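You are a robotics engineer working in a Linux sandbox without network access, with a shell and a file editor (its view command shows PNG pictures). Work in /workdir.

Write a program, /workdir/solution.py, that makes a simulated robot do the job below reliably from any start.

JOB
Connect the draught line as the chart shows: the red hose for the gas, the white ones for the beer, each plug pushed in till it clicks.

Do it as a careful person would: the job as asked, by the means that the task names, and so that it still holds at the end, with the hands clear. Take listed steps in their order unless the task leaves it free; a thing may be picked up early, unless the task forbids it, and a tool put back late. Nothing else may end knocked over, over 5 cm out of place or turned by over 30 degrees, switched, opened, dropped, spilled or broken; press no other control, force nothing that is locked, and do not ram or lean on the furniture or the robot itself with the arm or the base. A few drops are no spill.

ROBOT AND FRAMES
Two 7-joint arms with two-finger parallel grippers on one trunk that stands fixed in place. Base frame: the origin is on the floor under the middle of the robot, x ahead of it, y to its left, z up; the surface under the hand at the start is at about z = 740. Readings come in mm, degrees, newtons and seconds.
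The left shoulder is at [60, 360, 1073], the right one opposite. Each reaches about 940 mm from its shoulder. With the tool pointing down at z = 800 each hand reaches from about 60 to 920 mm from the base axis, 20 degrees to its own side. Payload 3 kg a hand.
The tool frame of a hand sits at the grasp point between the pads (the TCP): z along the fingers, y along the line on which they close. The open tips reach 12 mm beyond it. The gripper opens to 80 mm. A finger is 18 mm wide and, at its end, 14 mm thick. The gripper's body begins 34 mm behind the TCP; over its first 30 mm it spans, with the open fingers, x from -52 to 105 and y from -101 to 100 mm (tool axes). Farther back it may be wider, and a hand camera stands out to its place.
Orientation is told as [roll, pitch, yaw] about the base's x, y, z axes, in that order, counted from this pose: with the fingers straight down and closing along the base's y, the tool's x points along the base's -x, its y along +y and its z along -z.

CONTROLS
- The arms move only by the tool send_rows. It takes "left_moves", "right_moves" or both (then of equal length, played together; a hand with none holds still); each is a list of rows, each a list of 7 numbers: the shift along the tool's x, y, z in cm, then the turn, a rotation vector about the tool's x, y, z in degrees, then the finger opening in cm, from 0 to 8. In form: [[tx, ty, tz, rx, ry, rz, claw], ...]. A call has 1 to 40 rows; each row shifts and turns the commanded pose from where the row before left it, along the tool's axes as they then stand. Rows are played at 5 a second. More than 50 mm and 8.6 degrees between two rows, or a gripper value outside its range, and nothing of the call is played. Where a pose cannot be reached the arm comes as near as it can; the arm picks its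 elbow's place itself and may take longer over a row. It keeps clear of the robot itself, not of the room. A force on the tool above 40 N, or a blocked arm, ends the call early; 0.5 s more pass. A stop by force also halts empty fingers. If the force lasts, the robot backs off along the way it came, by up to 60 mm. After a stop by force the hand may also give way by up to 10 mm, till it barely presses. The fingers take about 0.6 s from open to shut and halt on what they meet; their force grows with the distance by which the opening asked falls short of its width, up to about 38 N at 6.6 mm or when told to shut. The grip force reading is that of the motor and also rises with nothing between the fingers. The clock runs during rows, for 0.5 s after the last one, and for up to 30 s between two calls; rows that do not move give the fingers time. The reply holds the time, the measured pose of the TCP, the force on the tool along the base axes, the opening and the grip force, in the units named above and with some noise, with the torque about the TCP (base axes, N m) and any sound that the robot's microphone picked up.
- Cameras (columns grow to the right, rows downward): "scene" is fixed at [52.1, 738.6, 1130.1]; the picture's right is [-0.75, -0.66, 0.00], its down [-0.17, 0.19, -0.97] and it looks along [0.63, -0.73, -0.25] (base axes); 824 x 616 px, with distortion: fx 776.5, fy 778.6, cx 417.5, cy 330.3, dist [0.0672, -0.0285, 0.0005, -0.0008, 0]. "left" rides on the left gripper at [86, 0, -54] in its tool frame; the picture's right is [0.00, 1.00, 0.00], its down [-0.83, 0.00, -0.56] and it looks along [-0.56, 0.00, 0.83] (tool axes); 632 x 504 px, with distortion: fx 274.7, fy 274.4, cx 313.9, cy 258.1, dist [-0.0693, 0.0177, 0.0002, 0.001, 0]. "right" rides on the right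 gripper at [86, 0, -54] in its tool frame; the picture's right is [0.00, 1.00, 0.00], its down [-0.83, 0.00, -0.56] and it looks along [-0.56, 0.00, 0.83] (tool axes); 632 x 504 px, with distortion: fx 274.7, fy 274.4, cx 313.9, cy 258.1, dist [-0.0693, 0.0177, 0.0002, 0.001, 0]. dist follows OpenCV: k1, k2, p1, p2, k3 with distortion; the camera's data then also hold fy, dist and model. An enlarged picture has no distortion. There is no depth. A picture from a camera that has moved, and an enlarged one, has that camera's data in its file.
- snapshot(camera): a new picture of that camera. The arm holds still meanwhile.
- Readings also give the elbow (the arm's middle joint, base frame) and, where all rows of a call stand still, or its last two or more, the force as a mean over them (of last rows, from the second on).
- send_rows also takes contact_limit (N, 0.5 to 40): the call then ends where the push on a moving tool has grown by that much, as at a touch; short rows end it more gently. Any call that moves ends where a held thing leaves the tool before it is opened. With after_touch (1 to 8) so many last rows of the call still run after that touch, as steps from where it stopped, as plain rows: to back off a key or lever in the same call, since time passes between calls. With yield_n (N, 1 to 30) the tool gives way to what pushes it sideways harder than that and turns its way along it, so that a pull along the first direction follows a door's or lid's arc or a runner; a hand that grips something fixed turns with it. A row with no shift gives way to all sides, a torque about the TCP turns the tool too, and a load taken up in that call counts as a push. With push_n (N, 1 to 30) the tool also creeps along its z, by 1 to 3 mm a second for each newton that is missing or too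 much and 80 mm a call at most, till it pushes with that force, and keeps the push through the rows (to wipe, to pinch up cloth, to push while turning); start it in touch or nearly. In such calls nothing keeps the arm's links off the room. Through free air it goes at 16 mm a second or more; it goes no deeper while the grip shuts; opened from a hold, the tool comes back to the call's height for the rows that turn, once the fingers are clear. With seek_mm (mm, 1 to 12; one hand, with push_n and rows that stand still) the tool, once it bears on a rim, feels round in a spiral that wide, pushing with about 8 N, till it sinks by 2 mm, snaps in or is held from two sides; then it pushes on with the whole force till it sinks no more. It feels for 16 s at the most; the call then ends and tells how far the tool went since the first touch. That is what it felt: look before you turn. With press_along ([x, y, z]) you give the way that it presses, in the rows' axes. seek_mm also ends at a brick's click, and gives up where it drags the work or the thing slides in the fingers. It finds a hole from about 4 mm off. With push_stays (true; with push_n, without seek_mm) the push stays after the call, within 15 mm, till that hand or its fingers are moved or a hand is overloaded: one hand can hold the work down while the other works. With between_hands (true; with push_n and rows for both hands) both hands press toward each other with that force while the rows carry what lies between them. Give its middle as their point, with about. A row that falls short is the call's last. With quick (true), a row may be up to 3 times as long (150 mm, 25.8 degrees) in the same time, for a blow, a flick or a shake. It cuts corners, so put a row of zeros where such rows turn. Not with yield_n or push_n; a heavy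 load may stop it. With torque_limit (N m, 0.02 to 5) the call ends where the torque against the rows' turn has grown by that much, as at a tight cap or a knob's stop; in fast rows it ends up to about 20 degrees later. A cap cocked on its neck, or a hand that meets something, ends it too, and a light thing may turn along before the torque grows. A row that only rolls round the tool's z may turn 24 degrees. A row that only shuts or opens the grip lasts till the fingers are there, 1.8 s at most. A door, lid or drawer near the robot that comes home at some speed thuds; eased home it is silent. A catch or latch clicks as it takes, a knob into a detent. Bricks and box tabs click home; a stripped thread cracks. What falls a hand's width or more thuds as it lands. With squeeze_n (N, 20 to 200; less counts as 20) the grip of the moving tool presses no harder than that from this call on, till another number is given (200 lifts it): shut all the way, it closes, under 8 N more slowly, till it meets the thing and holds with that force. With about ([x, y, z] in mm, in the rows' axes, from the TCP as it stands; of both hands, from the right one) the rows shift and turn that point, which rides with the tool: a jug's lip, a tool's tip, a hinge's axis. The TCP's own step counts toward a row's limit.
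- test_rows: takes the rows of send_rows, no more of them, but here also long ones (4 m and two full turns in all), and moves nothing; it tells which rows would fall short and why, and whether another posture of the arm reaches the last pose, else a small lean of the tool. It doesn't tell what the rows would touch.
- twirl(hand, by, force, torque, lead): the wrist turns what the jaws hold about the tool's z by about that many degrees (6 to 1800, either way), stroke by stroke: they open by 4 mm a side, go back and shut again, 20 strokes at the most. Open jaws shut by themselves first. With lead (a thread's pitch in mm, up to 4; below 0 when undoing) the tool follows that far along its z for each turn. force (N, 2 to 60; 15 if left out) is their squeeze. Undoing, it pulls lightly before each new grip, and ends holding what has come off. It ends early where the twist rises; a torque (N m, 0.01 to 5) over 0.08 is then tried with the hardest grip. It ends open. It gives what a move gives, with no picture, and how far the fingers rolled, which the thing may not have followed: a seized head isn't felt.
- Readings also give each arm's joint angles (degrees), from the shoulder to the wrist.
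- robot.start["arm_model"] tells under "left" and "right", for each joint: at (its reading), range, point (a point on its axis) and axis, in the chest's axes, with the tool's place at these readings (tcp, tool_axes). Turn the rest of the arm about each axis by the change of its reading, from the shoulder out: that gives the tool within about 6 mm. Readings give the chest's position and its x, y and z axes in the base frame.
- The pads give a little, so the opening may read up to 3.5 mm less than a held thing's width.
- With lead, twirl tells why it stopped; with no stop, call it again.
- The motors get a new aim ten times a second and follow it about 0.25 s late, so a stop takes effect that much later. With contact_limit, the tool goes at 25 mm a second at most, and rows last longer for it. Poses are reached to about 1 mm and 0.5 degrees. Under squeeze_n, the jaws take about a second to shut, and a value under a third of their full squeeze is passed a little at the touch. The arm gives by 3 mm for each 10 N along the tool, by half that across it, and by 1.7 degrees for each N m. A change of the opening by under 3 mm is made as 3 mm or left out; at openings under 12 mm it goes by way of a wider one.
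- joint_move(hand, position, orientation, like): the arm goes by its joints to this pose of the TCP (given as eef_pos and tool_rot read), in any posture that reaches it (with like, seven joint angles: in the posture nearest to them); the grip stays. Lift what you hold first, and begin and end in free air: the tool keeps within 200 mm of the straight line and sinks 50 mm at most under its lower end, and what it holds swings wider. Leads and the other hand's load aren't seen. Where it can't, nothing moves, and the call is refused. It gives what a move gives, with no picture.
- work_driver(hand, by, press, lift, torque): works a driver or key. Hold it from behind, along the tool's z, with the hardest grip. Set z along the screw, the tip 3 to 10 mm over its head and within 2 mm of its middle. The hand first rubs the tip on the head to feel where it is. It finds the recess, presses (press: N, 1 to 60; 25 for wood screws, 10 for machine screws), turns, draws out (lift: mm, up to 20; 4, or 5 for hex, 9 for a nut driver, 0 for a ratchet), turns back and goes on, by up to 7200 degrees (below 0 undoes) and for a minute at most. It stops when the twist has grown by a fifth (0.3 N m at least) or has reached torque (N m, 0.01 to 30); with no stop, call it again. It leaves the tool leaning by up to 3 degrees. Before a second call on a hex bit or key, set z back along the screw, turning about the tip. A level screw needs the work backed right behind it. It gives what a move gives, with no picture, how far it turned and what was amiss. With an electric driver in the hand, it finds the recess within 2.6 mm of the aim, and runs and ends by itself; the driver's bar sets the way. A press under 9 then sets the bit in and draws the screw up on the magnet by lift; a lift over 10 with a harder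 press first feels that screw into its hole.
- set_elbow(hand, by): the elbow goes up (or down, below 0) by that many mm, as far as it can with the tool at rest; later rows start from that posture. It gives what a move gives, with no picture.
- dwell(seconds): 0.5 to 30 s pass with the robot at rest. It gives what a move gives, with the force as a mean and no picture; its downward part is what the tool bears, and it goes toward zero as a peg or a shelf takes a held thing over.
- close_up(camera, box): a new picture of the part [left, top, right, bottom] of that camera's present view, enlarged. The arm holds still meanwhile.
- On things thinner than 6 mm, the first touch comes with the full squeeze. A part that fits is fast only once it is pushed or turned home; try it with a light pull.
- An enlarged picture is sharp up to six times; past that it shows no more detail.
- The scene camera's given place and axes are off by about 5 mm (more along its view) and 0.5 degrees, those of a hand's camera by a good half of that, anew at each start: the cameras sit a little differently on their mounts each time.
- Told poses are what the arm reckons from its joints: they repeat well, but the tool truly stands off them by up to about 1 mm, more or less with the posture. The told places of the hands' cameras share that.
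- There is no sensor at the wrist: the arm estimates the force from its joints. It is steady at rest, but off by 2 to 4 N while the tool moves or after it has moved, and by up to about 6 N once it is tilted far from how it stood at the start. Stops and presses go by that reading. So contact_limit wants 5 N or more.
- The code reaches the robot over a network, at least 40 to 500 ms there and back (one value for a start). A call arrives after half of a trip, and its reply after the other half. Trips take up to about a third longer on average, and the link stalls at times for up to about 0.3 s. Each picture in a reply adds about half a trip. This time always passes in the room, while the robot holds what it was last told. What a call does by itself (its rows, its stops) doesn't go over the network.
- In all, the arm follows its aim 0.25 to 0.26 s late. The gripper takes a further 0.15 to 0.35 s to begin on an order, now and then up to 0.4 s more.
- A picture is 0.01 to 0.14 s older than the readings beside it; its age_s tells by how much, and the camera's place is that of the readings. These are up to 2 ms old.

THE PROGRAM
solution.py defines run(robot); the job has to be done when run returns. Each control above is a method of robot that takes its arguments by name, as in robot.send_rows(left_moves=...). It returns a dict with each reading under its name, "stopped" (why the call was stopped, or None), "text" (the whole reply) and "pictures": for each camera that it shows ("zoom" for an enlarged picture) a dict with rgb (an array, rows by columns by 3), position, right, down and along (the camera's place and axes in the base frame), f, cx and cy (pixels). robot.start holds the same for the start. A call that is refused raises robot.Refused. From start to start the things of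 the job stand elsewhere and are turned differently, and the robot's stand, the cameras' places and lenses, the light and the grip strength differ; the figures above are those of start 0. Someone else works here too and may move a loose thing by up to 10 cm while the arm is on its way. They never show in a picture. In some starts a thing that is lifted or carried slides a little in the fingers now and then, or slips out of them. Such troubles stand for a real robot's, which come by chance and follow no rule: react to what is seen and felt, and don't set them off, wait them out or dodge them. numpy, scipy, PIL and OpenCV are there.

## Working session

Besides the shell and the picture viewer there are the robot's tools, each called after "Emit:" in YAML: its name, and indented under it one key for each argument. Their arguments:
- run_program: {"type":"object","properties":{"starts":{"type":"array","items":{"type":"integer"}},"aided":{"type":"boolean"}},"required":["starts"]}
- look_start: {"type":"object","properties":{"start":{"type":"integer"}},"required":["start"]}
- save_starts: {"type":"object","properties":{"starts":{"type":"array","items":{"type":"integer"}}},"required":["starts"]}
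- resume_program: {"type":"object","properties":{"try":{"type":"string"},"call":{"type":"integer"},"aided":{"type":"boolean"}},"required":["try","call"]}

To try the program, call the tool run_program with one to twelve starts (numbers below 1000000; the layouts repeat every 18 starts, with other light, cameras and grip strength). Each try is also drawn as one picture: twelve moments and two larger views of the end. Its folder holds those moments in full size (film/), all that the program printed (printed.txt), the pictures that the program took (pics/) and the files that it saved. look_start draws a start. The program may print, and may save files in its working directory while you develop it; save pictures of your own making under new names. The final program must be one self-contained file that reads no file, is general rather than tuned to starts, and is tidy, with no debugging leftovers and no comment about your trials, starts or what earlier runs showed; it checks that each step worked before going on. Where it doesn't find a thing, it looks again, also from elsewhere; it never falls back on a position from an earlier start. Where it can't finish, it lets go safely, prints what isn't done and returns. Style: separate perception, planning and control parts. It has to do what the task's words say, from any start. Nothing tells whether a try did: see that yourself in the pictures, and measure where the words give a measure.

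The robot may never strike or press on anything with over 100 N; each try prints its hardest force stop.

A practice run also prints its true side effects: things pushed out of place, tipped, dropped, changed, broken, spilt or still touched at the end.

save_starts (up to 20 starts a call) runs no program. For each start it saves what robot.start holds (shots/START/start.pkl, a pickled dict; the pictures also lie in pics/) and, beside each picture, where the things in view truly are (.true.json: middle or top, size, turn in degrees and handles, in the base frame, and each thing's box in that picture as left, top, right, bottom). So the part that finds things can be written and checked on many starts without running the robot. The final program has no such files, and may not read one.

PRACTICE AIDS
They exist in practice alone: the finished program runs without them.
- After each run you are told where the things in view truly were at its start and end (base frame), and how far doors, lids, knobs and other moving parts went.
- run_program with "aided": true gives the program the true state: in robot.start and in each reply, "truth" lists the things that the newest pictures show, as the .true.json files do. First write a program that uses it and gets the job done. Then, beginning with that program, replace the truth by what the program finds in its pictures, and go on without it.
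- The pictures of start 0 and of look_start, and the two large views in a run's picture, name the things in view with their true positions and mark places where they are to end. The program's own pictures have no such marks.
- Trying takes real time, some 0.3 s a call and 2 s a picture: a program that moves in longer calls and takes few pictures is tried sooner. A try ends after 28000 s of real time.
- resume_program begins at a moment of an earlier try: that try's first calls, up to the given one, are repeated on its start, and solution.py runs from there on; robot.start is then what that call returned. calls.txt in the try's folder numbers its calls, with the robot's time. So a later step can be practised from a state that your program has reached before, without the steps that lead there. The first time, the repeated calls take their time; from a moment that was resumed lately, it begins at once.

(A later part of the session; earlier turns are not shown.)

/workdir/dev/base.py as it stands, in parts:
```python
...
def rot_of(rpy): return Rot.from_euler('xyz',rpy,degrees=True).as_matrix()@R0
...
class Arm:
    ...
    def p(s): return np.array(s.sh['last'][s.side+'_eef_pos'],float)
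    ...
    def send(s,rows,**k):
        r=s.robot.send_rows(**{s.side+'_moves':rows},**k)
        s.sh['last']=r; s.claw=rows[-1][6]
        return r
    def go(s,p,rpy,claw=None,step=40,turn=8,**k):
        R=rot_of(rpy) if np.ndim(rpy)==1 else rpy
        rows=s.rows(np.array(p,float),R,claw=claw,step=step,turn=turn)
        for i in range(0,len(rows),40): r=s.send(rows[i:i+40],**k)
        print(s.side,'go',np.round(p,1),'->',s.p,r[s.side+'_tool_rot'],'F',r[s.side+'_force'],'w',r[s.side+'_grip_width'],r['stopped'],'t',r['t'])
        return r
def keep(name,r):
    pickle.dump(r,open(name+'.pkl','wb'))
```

```bash
cd /workdir; ls runs/002_start0 runs/002_start0/pics; cat runs/002_start0/calls.txt | head -8; cat > dev/mont.py <<'EOF'
import sys,cv2,numpy as np
def mont(ims,out,cols=3,labels=None,scale=1):
    ims=[cv2.imread(i) if isinstance(i,str) else i.copy() for i in ims]
    if scale!=1: ims=[cv2.resize(i,None,fx=scale,fy=scale,interpolation=cv2.INTER_AREA if scale<1 else cv2.INTER_CUBIC) for i in ims]
    if labels:
        for i,l in zip(ims,labels): cv2.putText(i,str(l),(5,20),0,.6,(0,255,0),2)
    h=max(i.shape[0] for i in ims);w=max(i.shape[1] for i in ims)
    ims=[cv2.copyMakeBorder(i,0,h-i.shape[0],0,w-i.shape[1],0) for i in ims]
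    while len(ims)%cols: ims.append(np.zeros_like(ims[0]))
    cv2.imwrite(out,np.vstack([np.hstack(ims[i:i+cols]) for i in range(0,len(ims),cols)]))
if __name__=='__main__':
    f=sys.argv[4:]
    mont(f,sys.argv[1],int(sys.argv[2]),[x.split('/')[-1][:-4] for x in f],float(sys.argv[3]))
EOF
python3 dev/mont.py view/m.png 3 1 $(ls runs/002_start0/pics/*.png | grep -v 000_)
```

```text
runs/002_start0:
a0.pkl
a1.pkl
a1z.pkl
a2.pkl
a3.pkl
a4.pkl
a4z.pkl
a5.pkl
a6.pkl
a7.pkl
calls.txt
film
film.png
pics
printed.txt
solution.py
z0.pkl
z1.pkl

runs/002_start0/pics:
000_left.json
000_left.png
000_right.json
000_right.png
000_scene.json
000_scene.png
001_zoom.json
001_zoom.png
002_zoom.json
002_zoom.png
004_right.json
004_right.png
006_right.json
006_right.png
007_zoom.json
007_zoom.png
010_right.json
010_right.png
012_right.json
012_right.png
015_right.json
015_right.png
016_zoom.json
016_zoom.png
020_left.json
020_left.png
022_left.json
022_left.png
027_right.json
027_right.png
1 0.1 s close_up
2 0.3 s close_up
3 1.9 s send_rows
4 2.0 s snapshot
5 3.3 s send_rows
6 3.4 s snapshot
7 3.6 s close_up
8 5.0 s send_rows
```

View /workdir/view/m.png

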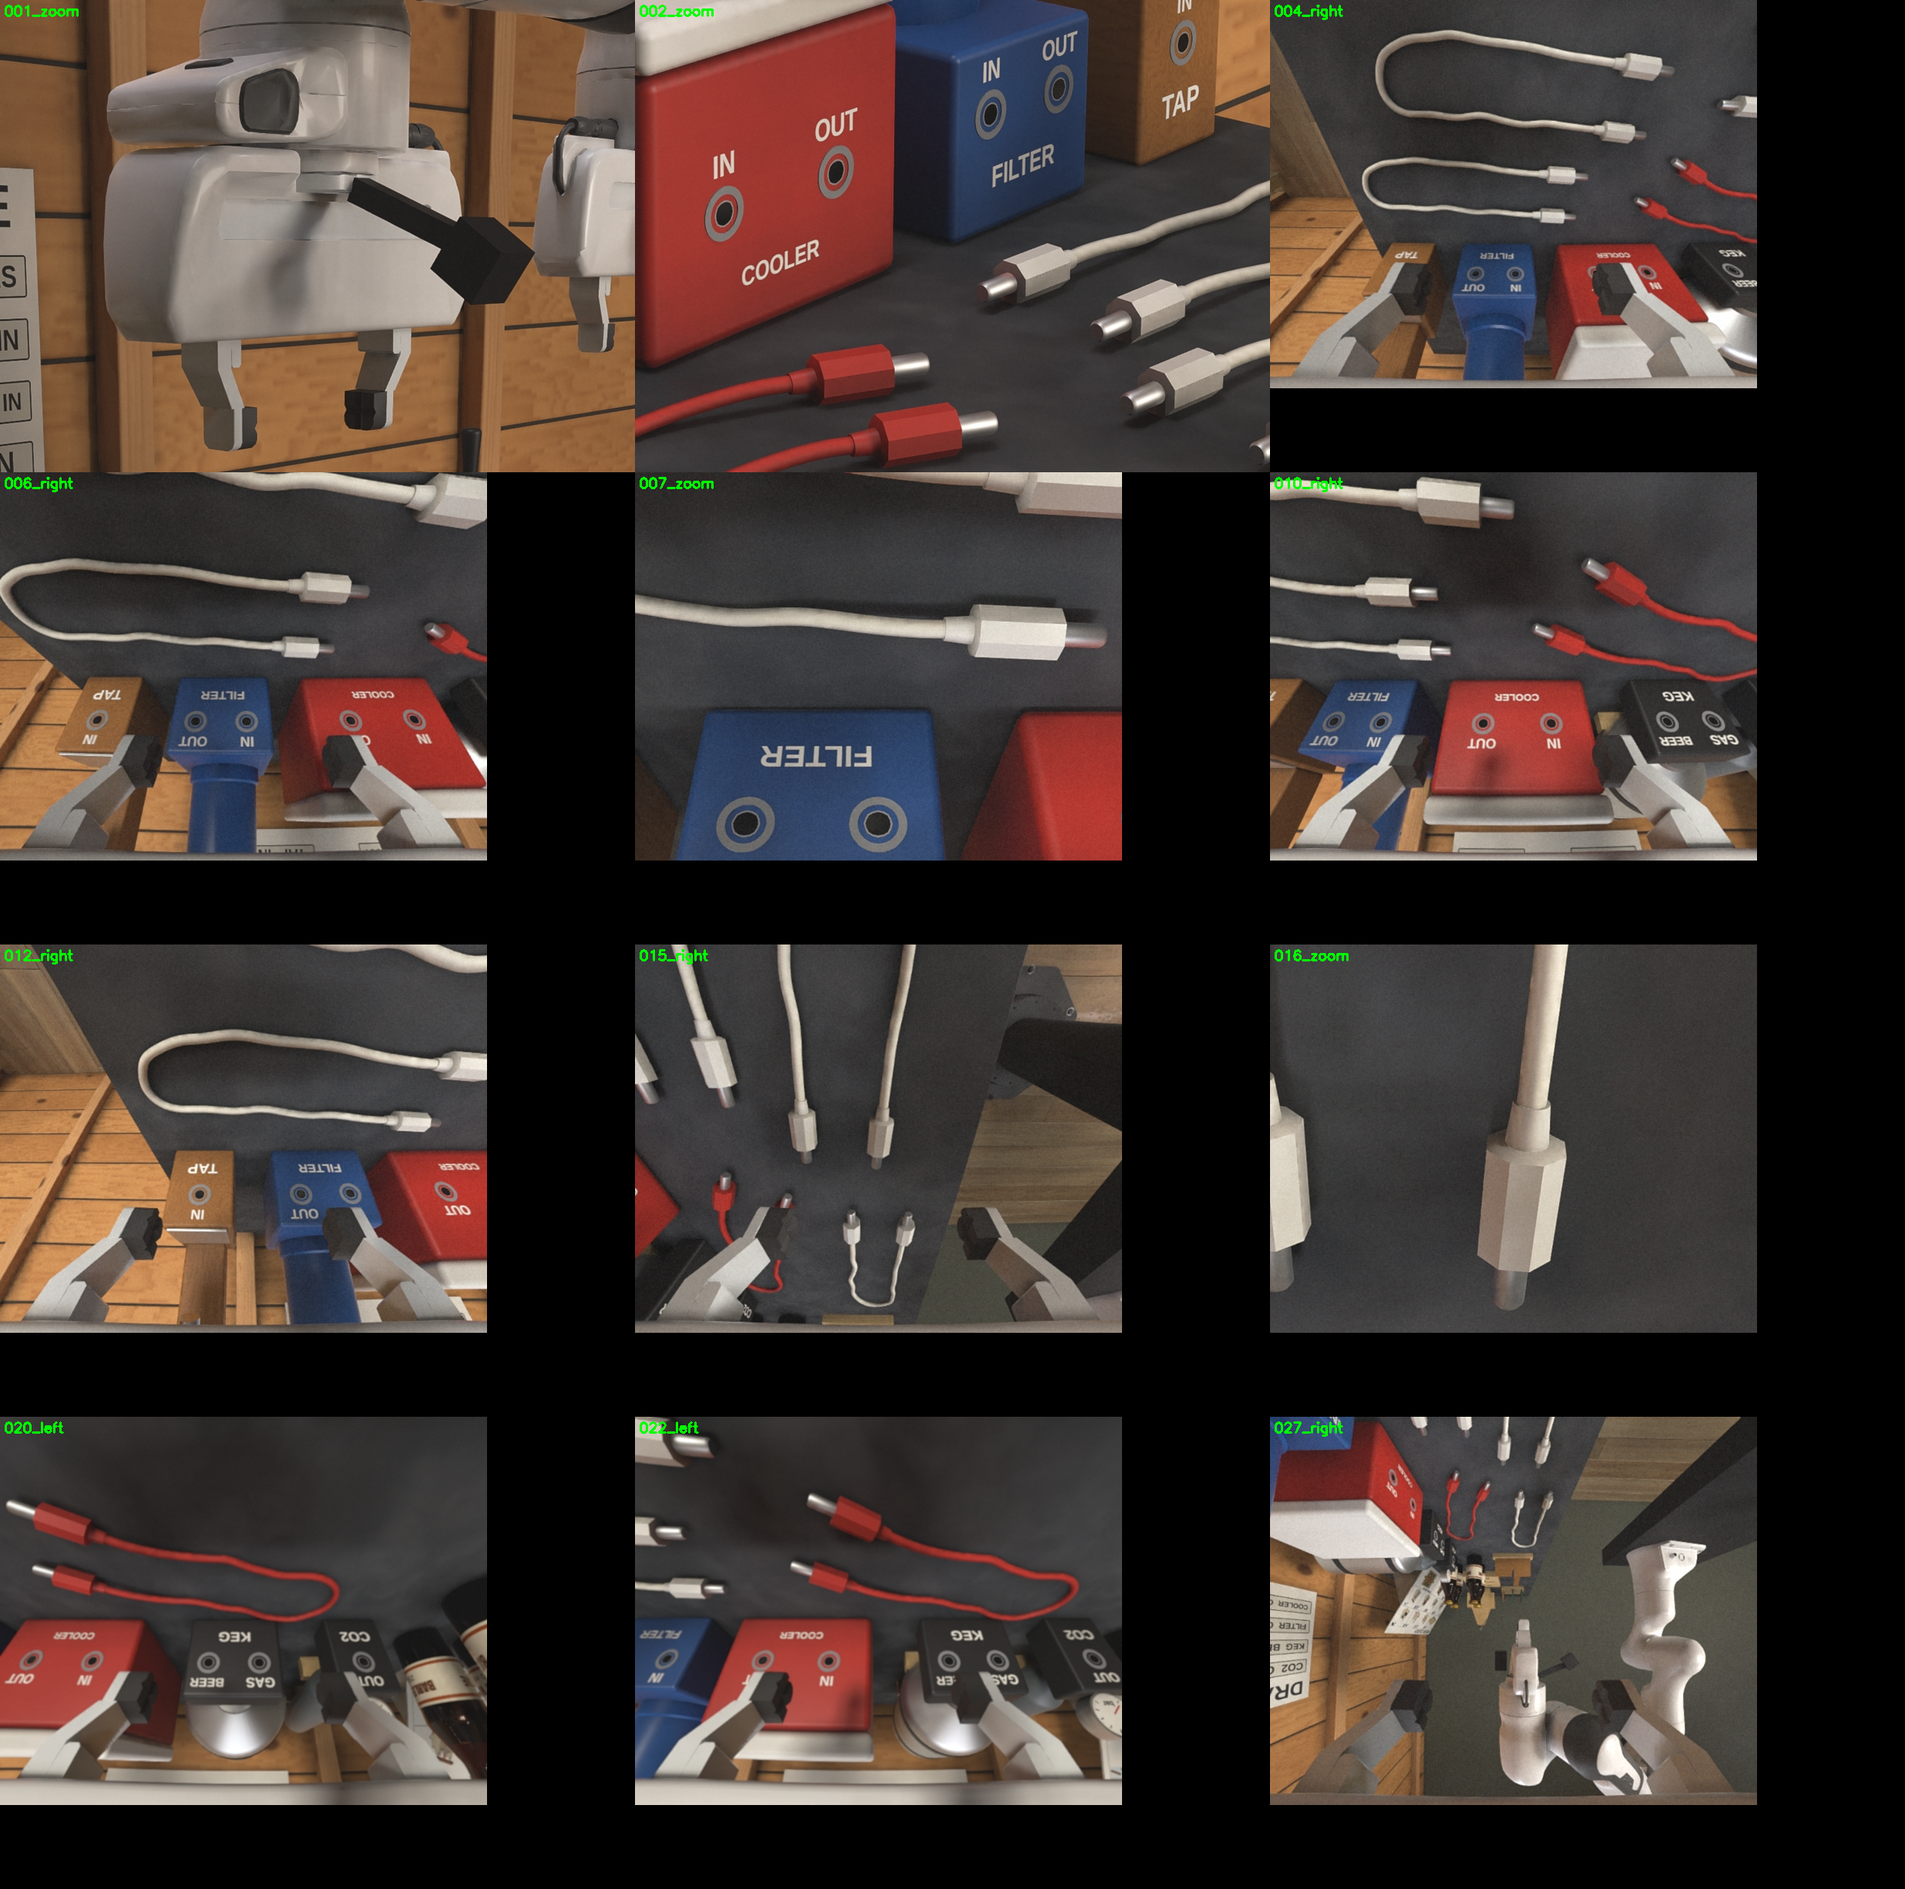

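```bash
cd /workdir; cat > dev/cam.py <<'EOF'
import numpy as np, cv2, pickle
class Cam:
    def __init__(s,pic):
        s.rgb=pic['rgb'];s.p=np.array(pic['position'],float)
        A=np.array([pic['right'],pic['down'],pic['along']],float)
        u,_,vt=np.linalg.svd(A);s.A=u@vt
        s.K=np.array([[pic['f'],0,pic['cx']],[0,pic.get('fy',pic['f']),pic['cy']],[0,0,1.]])
        s.d=np.array(pic.get('dist',np.zeros(5)),float)
    def ray(s,uv):
        uv=np.array(uv,float).reshape(-1,1,2)
        n=cv2.undistortPointsIter(uv,s.K,s.d,None,None,(3,30,1e-9)).reshape(-1,2)
        d=np.c_[n,np.ones(len(n))]@s.A
        return d/np.linalg.norm(d,axis=1,keepdims=True)
    def proj(s,P):
        q=(np.array(P,float).reshape(-1,3)-s.p)@s.A.T
        return cv2.projectPoints(q,np.zeros(3),np.zeros(3),s.K,s.d)[0].reshape(-1,2)
    def plane(s,uv,axis,val):
        d=s.ray(uv);t=(val-s.p[axis])/d[:,axis]
        return s.p+d*t[:,None]
    def ortho(s,o,eu,ev,w,h,res):
        U,V=np.meshgrid(np.arange(w)*res,np.arange(h)*res)
        P=np.array(o)+U[...,None]*np.array(eu)+V[...,None]*np.array(ev)
        uv=s.proj(P).reshape(h,w,2).astype(np.float32)
        return cv2.remap(s.rgb,uv[...,0],uv[...,1],cv2.INTER_CUBIC)
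def tri(obs):
    A=np.zeros((3,3));b=np.zeros(3)
    for c,uv in obs:
        d=c.ray(uv)[0];M=np.eye(3)-np.outer(d,d);A+=M;b+=M@c.p
    return np.linalg.solve(A,b)
def load(f,cam=None):
    r=pickle.load(open(f,'rb'));p=r['pictures']
    return Cam(p[cam] if cam else list(p.values())[0])
EOF
cat > dev/t1.py <<'EOF'
import sys;sys.path.insert(0,'dev')
from cam import *
from mont import mont
D='runs/002_start0/'
C={n:load(D+n+'.pkl') for n in ['a1','a2','a3','a5','a6','a1z','a4z','a4','a7']}
k=2472/1932
def px(x,y,col,row): return (x*k-824*col,y*k-613*row)
print(tri([(C['a1'],px(249.5,732,0,1)),(C['a2'],px(1399,733,2,1)),(C['a3'],px(355,1211,0,2))]))
print(tri([(C['a1'],px(355,730,0,1)),(C['a2'],px(1504,734,2,1)),(C['a3'],px(452,1210,0,2))]))
print(tri([(C['a5'],px(93,1685,0,3)),(C['a6'],px(840,1685,1,3))]))
ims=[]
for n in ['a3','a1','a2','a6','a5']:
    im=C[n].ortho([700,350,900],[0,-1,0],[0,0,-1],1300,340,.5)[:,:,::-1].copy()
    for y in range(-300,351,50):
        cv2.line(im,((350-y)*2,0),((350-y)*2,10),(0,255,0));cv2.putText(im,str(y),((350-y)*2,22),0,.4,(0,255,0))
    for z in range(740,901,20):
        cv2.line(im,(0,(900-z)*2),(10,(900-z)*2),(0,255,0));cv2.putText(im,str(z),(12,(900-z)*2),0,.4,(0,255,0))
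    ims.append(im)
mont([ims[i] for i in (1,2,4)],'view/m.png',1)
EOF
python3 dev/t1.py
```

```text
[ 688.59769703 -127.05910013  796.60446652]
[690.38603529 -27.35881962 795.75942712]
[688.27457381  31.37851191 791.52054557]
```

View /workdir/view/m.png

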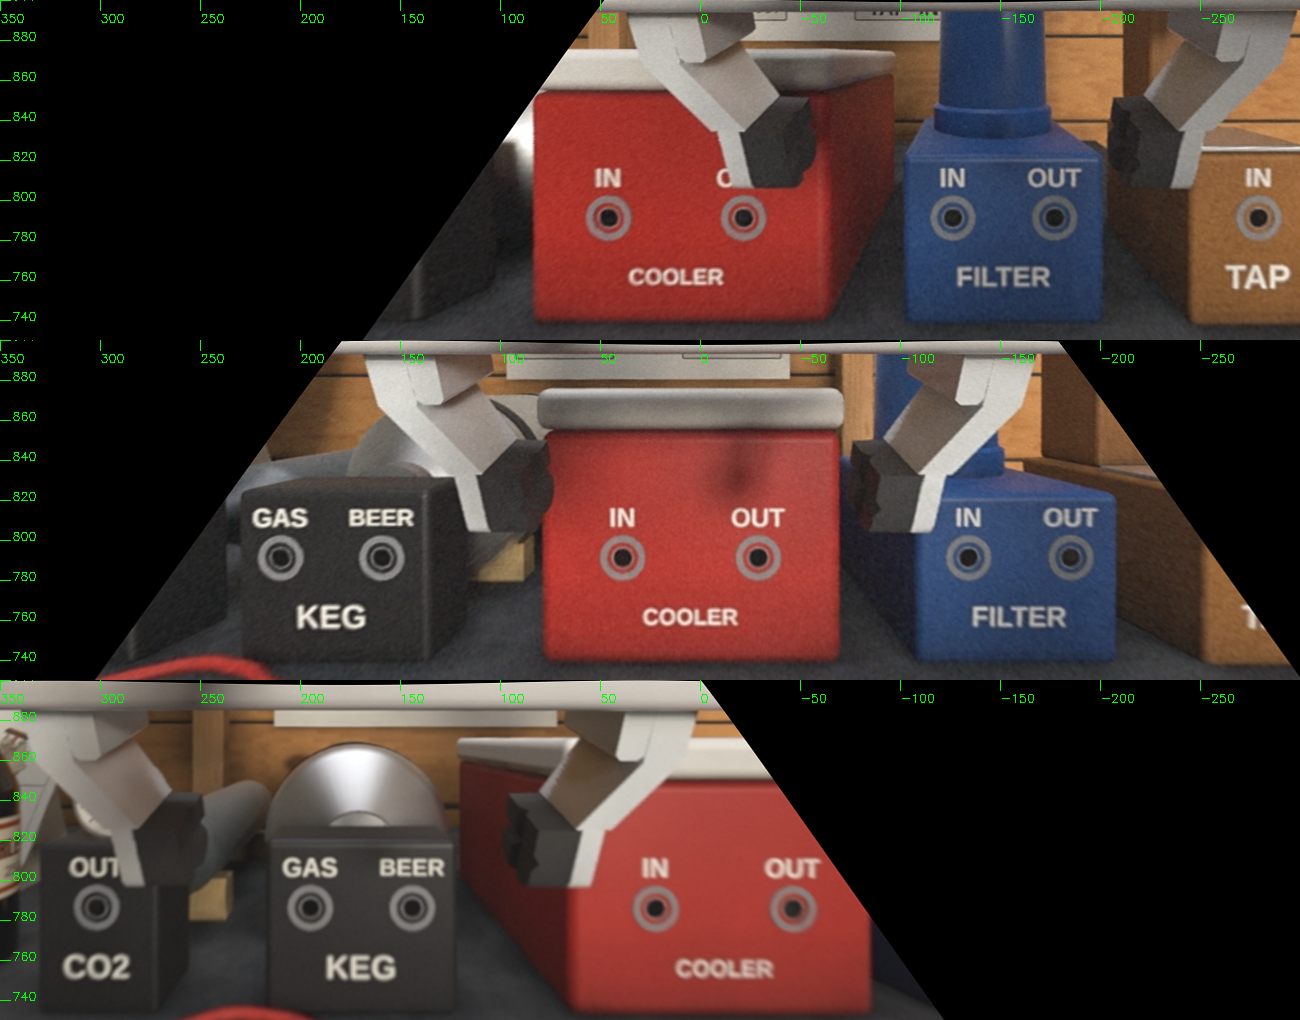

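```bash
cd /workdir; cat > dev/e2.py <<'EOF'
def run(robot):
    sh={'last':robot.start}
    L=Arm(robot,'left',sh);Rr=Arm(robot,'right',sh)
    r=L.go([500,120,1000],[0,0,0],claw=1.7)
    r=Rr.go([500,-200,1050],[0,0,0])
    r=Rr.go([500,-200,1050],rot_of([0,-56,90]))
    r=robot.snapshot(camera='right');keep('a7',r);print(r['text'])
    r=robot.close_up(camera='right',box=[230,180,420,330]);keep('a7z',r)
    r=Rr.go([500,-200,1000],[0,0,0])
    r=Rr.go([476,-20,830],[0,0,90])
    r=Rr.go([476,-60,830],[0,34,90])
    r=robot.snapshot(camera='right');keep('a4',r)
    r=robot.close_up(camera='right',box=[220,150,410,300]);keep('a4z',r)
    # repeatability and what a row is counted from
    r=Rr.go([500,-100,900],[0,0,0])
    for i in range(6):
        r=Rr.send([[0,0,0,0,0,0,8]]);print(Rr.p,r['right_tool_rot'])
    for i in range(6):
        r=Rr.send([[0.05,0,0,0,0,0,8]]);print(Rr.p,r['right_tool_rot'])
    for i in range(4):
        r=Rr.go([500,-100,900],[0,0,0])
EOF
cat dev/base.py dev/e2.py > solution.py
```

```text
(no output)
```

Emit:
run_program:
  starts: [0]
  aided: true

```text
start 0: the program ran to its end; ended at 29 s after 27 calls; force stops 0; side effects: none; picture: runs/003_start0/film.png
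truly, at the start (base frame, mm): red hose middle [642.0, 176.0, 744.0]; hose plug middle [573.0, 66.0, 748.0], turned -22.0 degrees; hose plug middle [622.0, 40.0, 748.0], turned -19.0 degrees; white hose middle [482.0, 223.0, 744.0]; hose plug middle [448.0, 93.0, 748.0], turned 1.0 degrees; hose plug middle [504.0, 90.0, 748.0], turned 1.0 degrees; white hose middle [599.0, -208.0, 744.0]; hose plug middle [579.0, -75.0, 748.0], turned 0.0 degrees; hose plug middle [635.0, -79.0, 748.0], turned 0.0 degrees; white hose middle [491.0, -154.0, 744.0]; hose plug middle [476.0, -20.0, 748.0], turned -2.0 degrees; hose plug middle [532.0, -26.0, 748.0], turned -2.0 degrees; notched divider middle [515.0, 395.0, 780.0], turned 0.0 degrees; stubby bottle middle [647.0, 407.0, 824.0], turned -15.0 degrees; thumb nut middle [462.0, 480.0, 747.0], turned -90.0 degrees; locking peg middle [517.0, 496.0, 749.0], turned -90.0 degrees
truly, at the end (base frame, mm): red hose middle [642.0, 176.0, 744.0]; hose plug middle [573.0, 66.0, 748.0], turned -22.0 degrees; hose plug middle [622.0, 40.0, 748.0], turned -19.0 degrees; white hose middle [482.0, 223.0, 744.0]; hose plug middle [448.0, 93.0, 748.0], turned 1.0 degrees; hose plug middle [504.0, 90.0, 748.0], turned 1.0 degrees; white hose middle [599.0, -208.0, 744.0]; hose plug middle [579.0, -75.0, 748.0], turned 0.0 degrees; hose plug middle [635.0, -79.0, 748.0], turned 0.0 degrees; white hose middle [491.0, -154.0, 744.0]; hose plug middle [476.0, -20.0, 748.0], turned -2.0 degrees; hose plug middle [532.0, -26.0, 748.0], turned -2.0 degrees; notched divider middle [515.0, 395.0, 780.0], turned 0.0 degrees; stubby bottle middle [647.0, 407.0, 824.0], turned -15.0 degrees; mini keg middle [840.0, 175.0, 805.0], turned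 0.0 degrees; stubby bottle middle [733.0, 407.0, 824.0], turned -65.0 degrees
left go [ 500  120 1000] -> [499.9 119.7 999.3] [0.3, 0.3, 0.1] F [0.4, 0.5, 0.7] w 17.1 None t 1.4
right go [ 500 -200 1050] -> [ 499.5 -200.1 1049.3] [0.1, -0.1, 0.1] F [-2.0, 1.7, 1.4] w 80.1 None t 2.4
right go [ 500 -200 1050] -> [ 500.1 -199.9 1051.3] [-0.3, -55.9, 90.1] F [0.3, -0.9, -0.6] w 80.1 None t 5.6
taken
right go [ 500 -200 1000] -> [ 500.1 -200.1  999.4] [-0.1, 0.2, 0.0] F [-1.8, -0.8, 0.3] w 80.1 None t 9.3
right go [476 -20 830] -> [476.5 -27.1 836.5] [0.4, 0.1, 86.6] F [-1.5, -0.1, 0.9] w 80.1 None t 12.3
right go [476 -60 830] -> [476.7 -27.4 836.9] [0.3, 0.0, 86.4] F [-1.5, 0.2, 0.1] w 80.1 None t 13.1
right go [ 500 -100  900] -> [499.1 -99.6 900.5] [0.2, -0.2, -0.2] F [-1.7, -1.2, -1.3] w 80.1 None t 16.2
[499.3 -99.6 900.5] [0.2, -0.2, 0.0]
[499.3 -99.6 900.5] [0.2, -0.2, 0.0]
[499.3 -99.6 900.5] [0.2, -0.2, 0.0]
[499.3 -99.6 900.5] [0.2, -0.2, 0.0]
[499.3 -99.6 900.5] [0.2, -0.2, 0.0]
[499.3 -99.6 900.5] [0.2, -0.2, 0.0]
[499.3 -99.6 900.5] [0.2, -0.2, 0.0]
[499.3 -99.6 900.5] [0.2, -0.2, 0.0]
[ 498.3 -100.2  900.4] [0.2, -0.2, 0.0]
[497.8 -99.4 900.4] [0.2, -0.2, 0.0]
[ 497.  -100.1  900.3] [0.2, -0.2, 0.0]
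[ 497.1 -100.1  900.4] [0.2, -0.2, 0.0]
right go [ 500 -100  900] -> [499.6 -99.6 899.4] [-0.2, 0.2, 0.1] F [-1.2, -0.5, -1.3] w 80.1 None t 26.7
right go [ 500 -100  900] -> [ 500.3 -100.8  900.5] [0.2, -0.2, 0.0] F [-1.1, 0.7, -0.5] w 80.1 None t 27.5
right go [ 500 -100  900] -> [499.4 -99.4 899.4] [-0.2, 0.2, 0.0] F [-2.2, -0.6, -0.3] w 80.1 None t 28.3
right go [ 500 -100  900] -> [500.7 -99.6 900.3] [0.2, -0.2, 0.0] F [-2.4, -1.5, 1.0] w 80.1 None t 29.1
```

```bash
cd /workdir; cat > dev/t2.py <<'EOF'
import sys;sys.path.insert(0,'dev')
from cam import *
from mont import mont
D='runs/003_start0/'
c=load(D+'a7z.pkl'); r=pickle.load(open(D+'a7z.pkl','rb'));print(r['left_eef_pos'],c.p)
x0,y0,z0=r['left_eef_pos']
im=c.ortho([x0+100,y0,z0+160],[-1,0,0],[0,0,-1],720,600,1/3)[:,:,::-1].copy()
for x in range(-100,140,20):
    cv2.line(im,((x+100)*3,0),((x+100)*3,600),(0,120,0));cv2.putText(im,str(x),((x+100)*3,22),0,.4,(0,255,0))
for z in range(-160,40,20):
    cv2.line(im,(0,(z+160)*3),(720,(z+160)*3),(0,120,0));cv2.putText(im,str(z),(12,(z+160)*3),0,.4,(0,255,0))
c=load('runs/002_start0/a1z.pkl')
im2=c.ortho([579-30,-75-50,748.5],[0,1,0],[1,0,0],720,480,1/8)[:,:,::-1].copy()
for x in range(-50,40,5):
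    cv2.line(im2,((x+50)*8,0),((x+50)*8,140),(0,120,0));cv2.putText(im2,str(x),((x+50)*8,22),0,.4,(0,255,0))
mont([im,im2],'view/m.png',2)
EOF
python3 dev/t2.py
```

```text
Traceback (most recent call last):
  File "/workdir/dev/t2.py", line 5, in <module>
    c=load(D+'a7z.pkl'); r=pickle.load(open(D+'a7z.pkl','rb'));print(r['left_eef_pos'],c.p)
                                                                     ~^^^^^^^^^^^^^^^^
KeyError: 'left_eef_pos'
```

View /workdir/view/m.png

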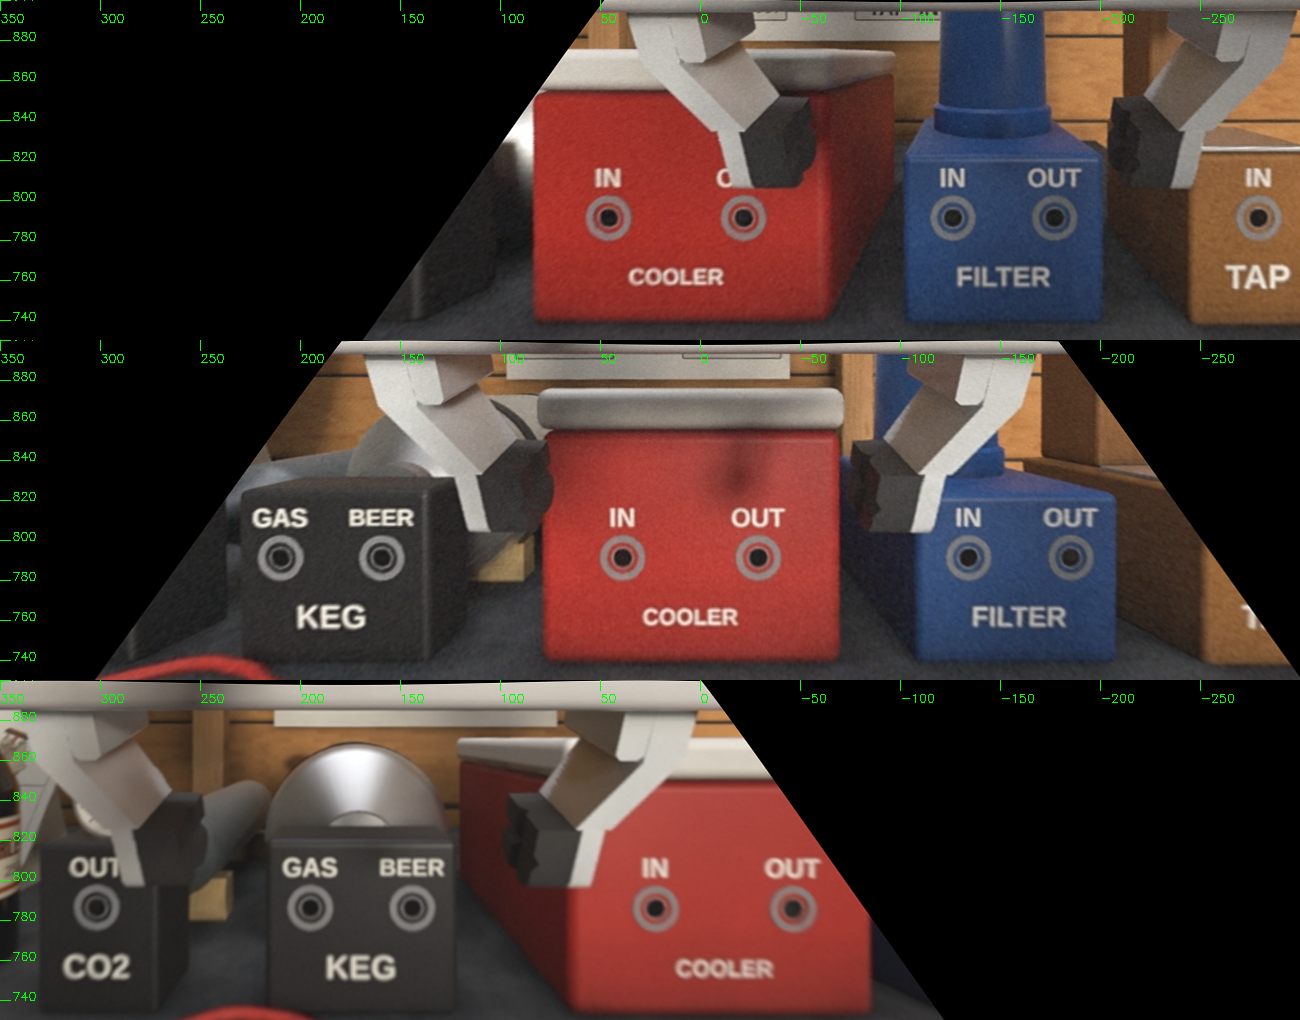

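```bash
cd /workdir; sed -i "s/;print(r\['left_eef_pos'\],c.p)//; s/x0,y0,z0=r\['left_eef_pos'\]/x0,y0,z0=499.9,119.7,999.3;print(r.keys())/" dev/t2.py; python3 dev/t2.py
```

```text
dict_keys(['stopped', 'text', '3.28 times; it has an f, cx and cy of its own', 'truth', 'pictures'])
```

View /workdir/view/m.png

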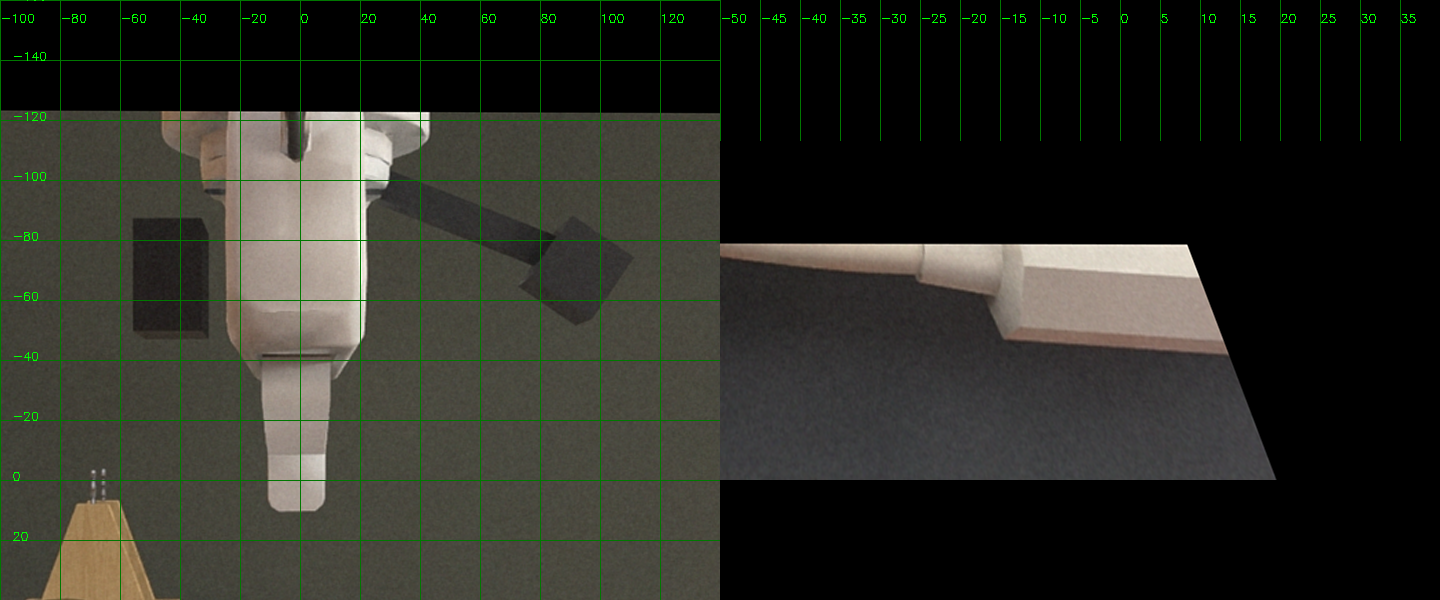

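```bash
cd /workdir; cat > dev/t3.py <<'EOF'
import sys;sys.path.insert(0,'dev')
from cam import *
from mont import mont
ims=[]
for f,ctr in (('a1z',(635,-79)),('a4z',(476,-20))):
    c=load(f'runs/002_start0/{f}.pkl')
    im2=c.ortho([ctr[0]-20,ctr[1]-50,748.5],[0,1,0],[1,0,0],900,400,1/10)[:,:,::-1].copy()
    for x in range(-50,40,5):
        cv2.line(im2,((x+50)*10,0),((x+50)*10,400),(0,90,0));cv2.putText(im2,str(x),((x+50)*10,22),0,.4,(0,255,0))
    for x in range(-20,20,5):
        cv2.line(im2,(0,(x+20)*10),(900,(x+20)*10),(0,90,0));cv2.putText(im2,str(x),(0,(x+20)*10),0,.4,(0,255,0))
    ims.append(im2)
mont(ims,'view/m.png',1)
EOF
python3 dev/t3.py
cat > dev/e3.py <<'EOF'
def run(robot):
    sh={'last':robot.start}
    L=Arm(robot,'left',sh);Rr=Arm(robot,'right',sh)
    r=L.go([400,450,1100],[0,0,0])
    r=Rr.go([600,5,900],[0,0,0],claw=1.7)
    r=Rr.go([620,5,800],[0,0,0])
    r=Rr.go([660,5,800],[0,0,0],contact_limit=6,step=5);print(r['text'][:300])
    r=robot.close_up(camera='scene',box=[300,230,540,440]);keep('z1',r)
    r=Rr.go([620,5,800],[0,0,0])
    r=Rr.go([560,5,830],[0,-45,0])
    r=Rr.go([560,5,760],[0,-45,0],contact_limit=6,step=5);print(r['text'][:300])
    r=robot.close_up(camera='scene',box=[400,300,700,560]);keep('z2',r)
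    r=Rr.go([560,5,830],[0,-45,0])
    r=Rr.go([560,5,830],[0,-30,0])
    r=Rr.go([540,20,770],[0,-30,0])
    r=Rr.go([540,20,745],[0,-30,0],contact_limit=5,step=3);print(r['text'][:300])
    r=Rr.go([540,20,800],[0,0,0])
    r=Rr.go([540,20,770],[0,0,0])
    r=Rr.go([540,20,745],[0,0,0],contact_limit=5,step=3);print(r['text'][:300])
    r=Rr.go([540,20,800],[0,0,0])
EOF
cat dev/base.py dev/e3.py > solution.py
```

```text
(no output)
```

View /workdir/view/m.png

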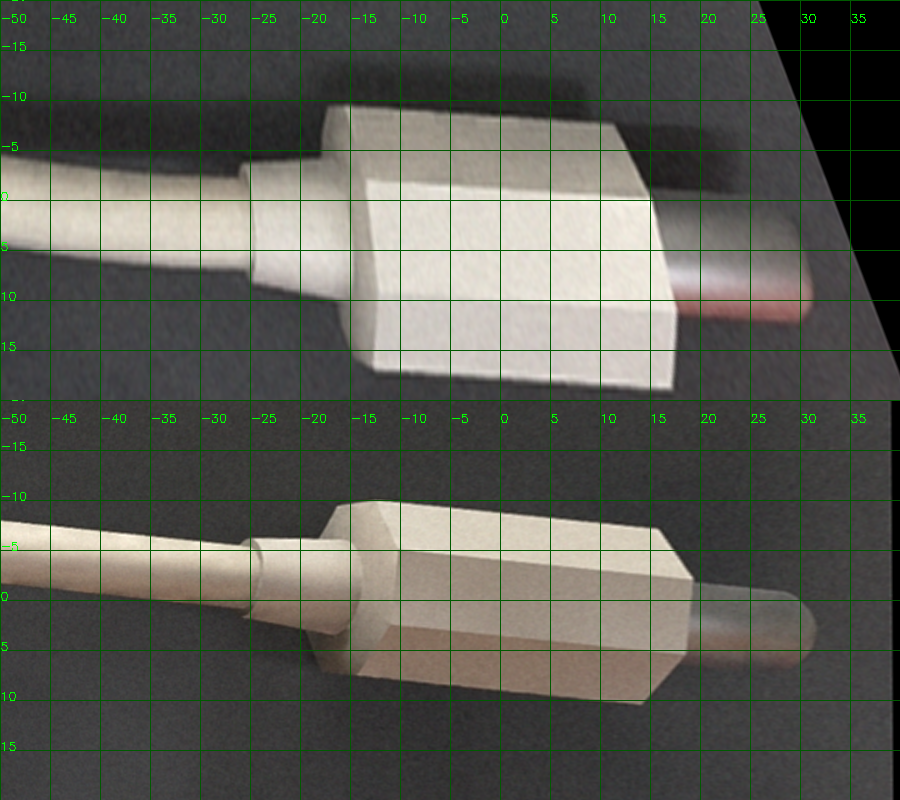

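Emit:
run_program:
  starts: [0]
  aided: true

```text
start 0: the program ran to its end; ended at 26 s after 17 calls; force stops 0; side effects: none; picture: runs/004_start0/film.png
truly, at the start (base frame, mm): red hose middle [642.0, 176.0, 744.0]; hose plug middle [573.0, 66.0, 748.0], turned -22.0 degrees; hose plug middle [622.0, 40.0, 748.0], turned -19.0 degrees; white hose middle [482.0, 223.0, 744.0]; hose plug middle [448.0, 93.0, 748.0], turned 1.0 degrees; hose plug middle [504.0, 90.0, 748.0], turned 1.0 degrees; white hose middle [599.0, -208.0, 744.0]; hose plug middle [579.0, -75.0, 748.0], turned 0.0 degrees; hose plug middle [635.0, -79.0, 748.0], turned 0.0 degrees; white hose middle [491.0, -154.0, 744.0]; hose plug middle [476.0, -20.0, 748.0], turned -2.0 degrees; hose plug middle [532.0, -26.0, 748.0], turned -2.0 degrees; notched divider middle [515.0, 395.0, 780.0], turned 0.0 degrees; stubby bottle middle [647.0, 407.0, 824.0], turned -15.0 degrees; thumb nut middle [462.0, 480.0, 747.0], turned -90.0 degrees; locking peg middle [517.0, 496.0, 749.0], turned -90.0 degrees
truly, at the end (base frame, mm): red hose middle [642.0, 176.0, 744.0]; hose plug middle [573.0, 66.0, 748.0], turned -22.0 degrees; hose plug middle [622.0, 40.0, 748.0], turned -19.0 degrees; white hose middle [482.0, 223.0, 744.0]; hose plug middle [448.0, 93.0, 748.0], turned 1.0 degrees; hose plug middle [504.0, 90.0, 748.0], turned 1.0 degrees; white hose middle [599.0, -208.0, 744.0]; hose plug middle [579.0, -75.0, 748.0], turned 0.0 degrees; hose plug middle [635.0, -79.0, 748.0], turned 0.0 degrees; white hose middle [492.0, -153.0, 744.0]; hose plug middle [476.0, -20.0, 748.0], turned -2.0 degrees; hose plug middle [525.0, -24.0, 748.0], turned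 2.0 degrees; mini keg middle [840.0, 175.0, 805.0], turned 0.0 degrees; notched divider middle [515.0, 395.0, 780.0], turned 0.0 degrees; thumb nut middle [462.0, 480.0, 747.0], turned -90.0 degrees; thumb nut middle [462.0, 535.0, 747.0], turned -90.0 degrees
 go [620   5 800] -> [619.    4.6 800. ] [0.0, -0.1, 0.1] F [-0.9, 1.1, 0.9] w 16.5 None t 7.8
right go [560   5 830] -> [561.6   4.8 830. ] [0.0, -44.8, -0.3] F [1.1, -1.4, 0.1] w 16.5 None t 10.3
right go [560   5 760] -> [559.2   4.7 772.1] [-0.2, -44.4, -0.3] F [3.4, -2.2, 0.2] w 16.5 stopped in row 14 (right hand): the force on the tool changed by as much as was asked; the commanded pose now lies on the row's line, as far along as the tool got t 13.8
t: 13.8
left_eef_pos: [399.8, 450.3, 1099.7]
left_tool_rot: [0.0, 0.0, 0.0]
left_force: [-0.7, -0.7, 0.1]
left_ft_torque: [-0.09, -0.05, 0.03]
left_grip_width: 80.1
left_finger_force: 0.0
left_joint angles: [-3.9, -37.3, -9.7, 148.9, -6.3, 68.1, -9.2]
left_elbow: [-67.2, 365.1, 1374.1]
right_eef_pos
right go [560   5 830] -> [559.1   5.4 830.2] [-0.1, -45.3, 0.4] F [3.9, -2.0, -0.8] w 16.5 None t 15.7
right go [560   5 830] -> [560.1   5.5 830.1] [0.0, -30.2, -0.1] F [2.6, -2.1, 0.1] w 16.5 None t 16.8
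right go [540  20 770] -> [539.6  19.8 770.7] [0.2, -30.2, -0.2] F [1.1, -1.9, -0.2] w 16.5 None t 17.8
right go [540  20 745] -> [539.7  20.4 755.3] [0.1, -30.1, -0.1] F [1.6, -2.3, 0.0] w 16.5 stopped in row 7 (right hand): the force on the tool changed by as much as was asked; the commanded pose now lies on the row's line, as far along as the tool got t 19.9
t: 19.9
left_eef_pos: [399.8, 450.4, 1099.7]
left_tool_rot: [0.0, 0.0, 0.0]
left_force: [-0.3, -0.1, 0.2]
left_ft_torque: [-0.06, -0.13, 0.01]
left_grip_width: 80.1
left_finger_force: 0.1
left_joint angles: [-3.9, -37.3, -9.7, 148.9, -6.3, 68.1, -9.2]
left_elbow: [-67.2, 365.1, 1374.1]
right_eef_pos
right go [540  20 800] -> [541.1  19.6 800.6] [-0.3, 0.3, 0.3] F [-1.0, 1.2, 1.0] w 16.5 None t 21.4
right go [540  20 770] -> [539.6  20.6 769.8] [0.2, -0.2, -0.1] F [-1.4, -0.6, 0.6] w 16.5 None t 22.2
right go [540  20 745] -> [539.4  19.5 752.7] [0.2, -0.1, -0.1] F [-2.2, 1.0, 0.1] w 16.5 stopped in row 8 (right hand): the force on the tool changed by as much as was asked; the commanded pose now lies on the row's line, as far along as the tool got t 24.5
t: 24.5
left_eef_pos: [399.9, 450.4, 1099.7]
left_tool_rot: [0.0, 0.0, 0.0]
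left_force: [-0.6, 0.3, -0.3]
left_ft_torque: [-0.08, -0.11, 0.04]
left_grip_width: 80.1
left_finger_force: 0.1
left_joint angles: [-3.9, -37.3, -9.7, 148.9, -6.3, 68.1, -9.2]
left_elbow: [-67.2, 365.1, 1374.1]
right_eef_pos
right go [540  20 800] -> [540.   20.7 799.3] [-0.2, 0.3, -0.1] F [-0.3, -0.2, 0.7] w 16.5 None t 25.5
```

```bash
cd /workdir; grep ' go ' runs/004_start0/printed.txt | head -5; python3 dev/mont.py view/m.png 2 .8 $(ls runs/004_start0/pics/*.png | grep -v 000_)
```

```text
left go [ 400  450 1100] -> [ 400.3  450.2 1099.4] [-0.2, -0.1, -0.1] F [1.2, -2.0, -0.2] w 80.1 None t 1.8
right go [600   5 900] -> [599.2   4.9 901.2] [-0.1, 0.1, 0.1] F [-1.5, 1.0, 0.2] w 16.5 None t 3.8
right go [620   5 800] -> [620.6   5.5 798.6] [0.0, 0.1, 0.1] F [-2.1, -0.5, 1.1] w 16.5 None t 5.2
right go [660   5 800] -> [637.5   5.4 800.1] [0.1, -0.3, 0.0] F [-3.0, -0.8, 0.0] w 16.5 stopped in row 5 (right hand): the force on the tool changed by as much as was asked; the commanded pose now lies on the row's line, as far along as the tool got t 6.8
right go [620   5 800] -> [619.    4.6 800. ] [0.0, -0.1, 0.1] F [-0.9, 1.1, 0.9] w 16.5 None t 7.8
```

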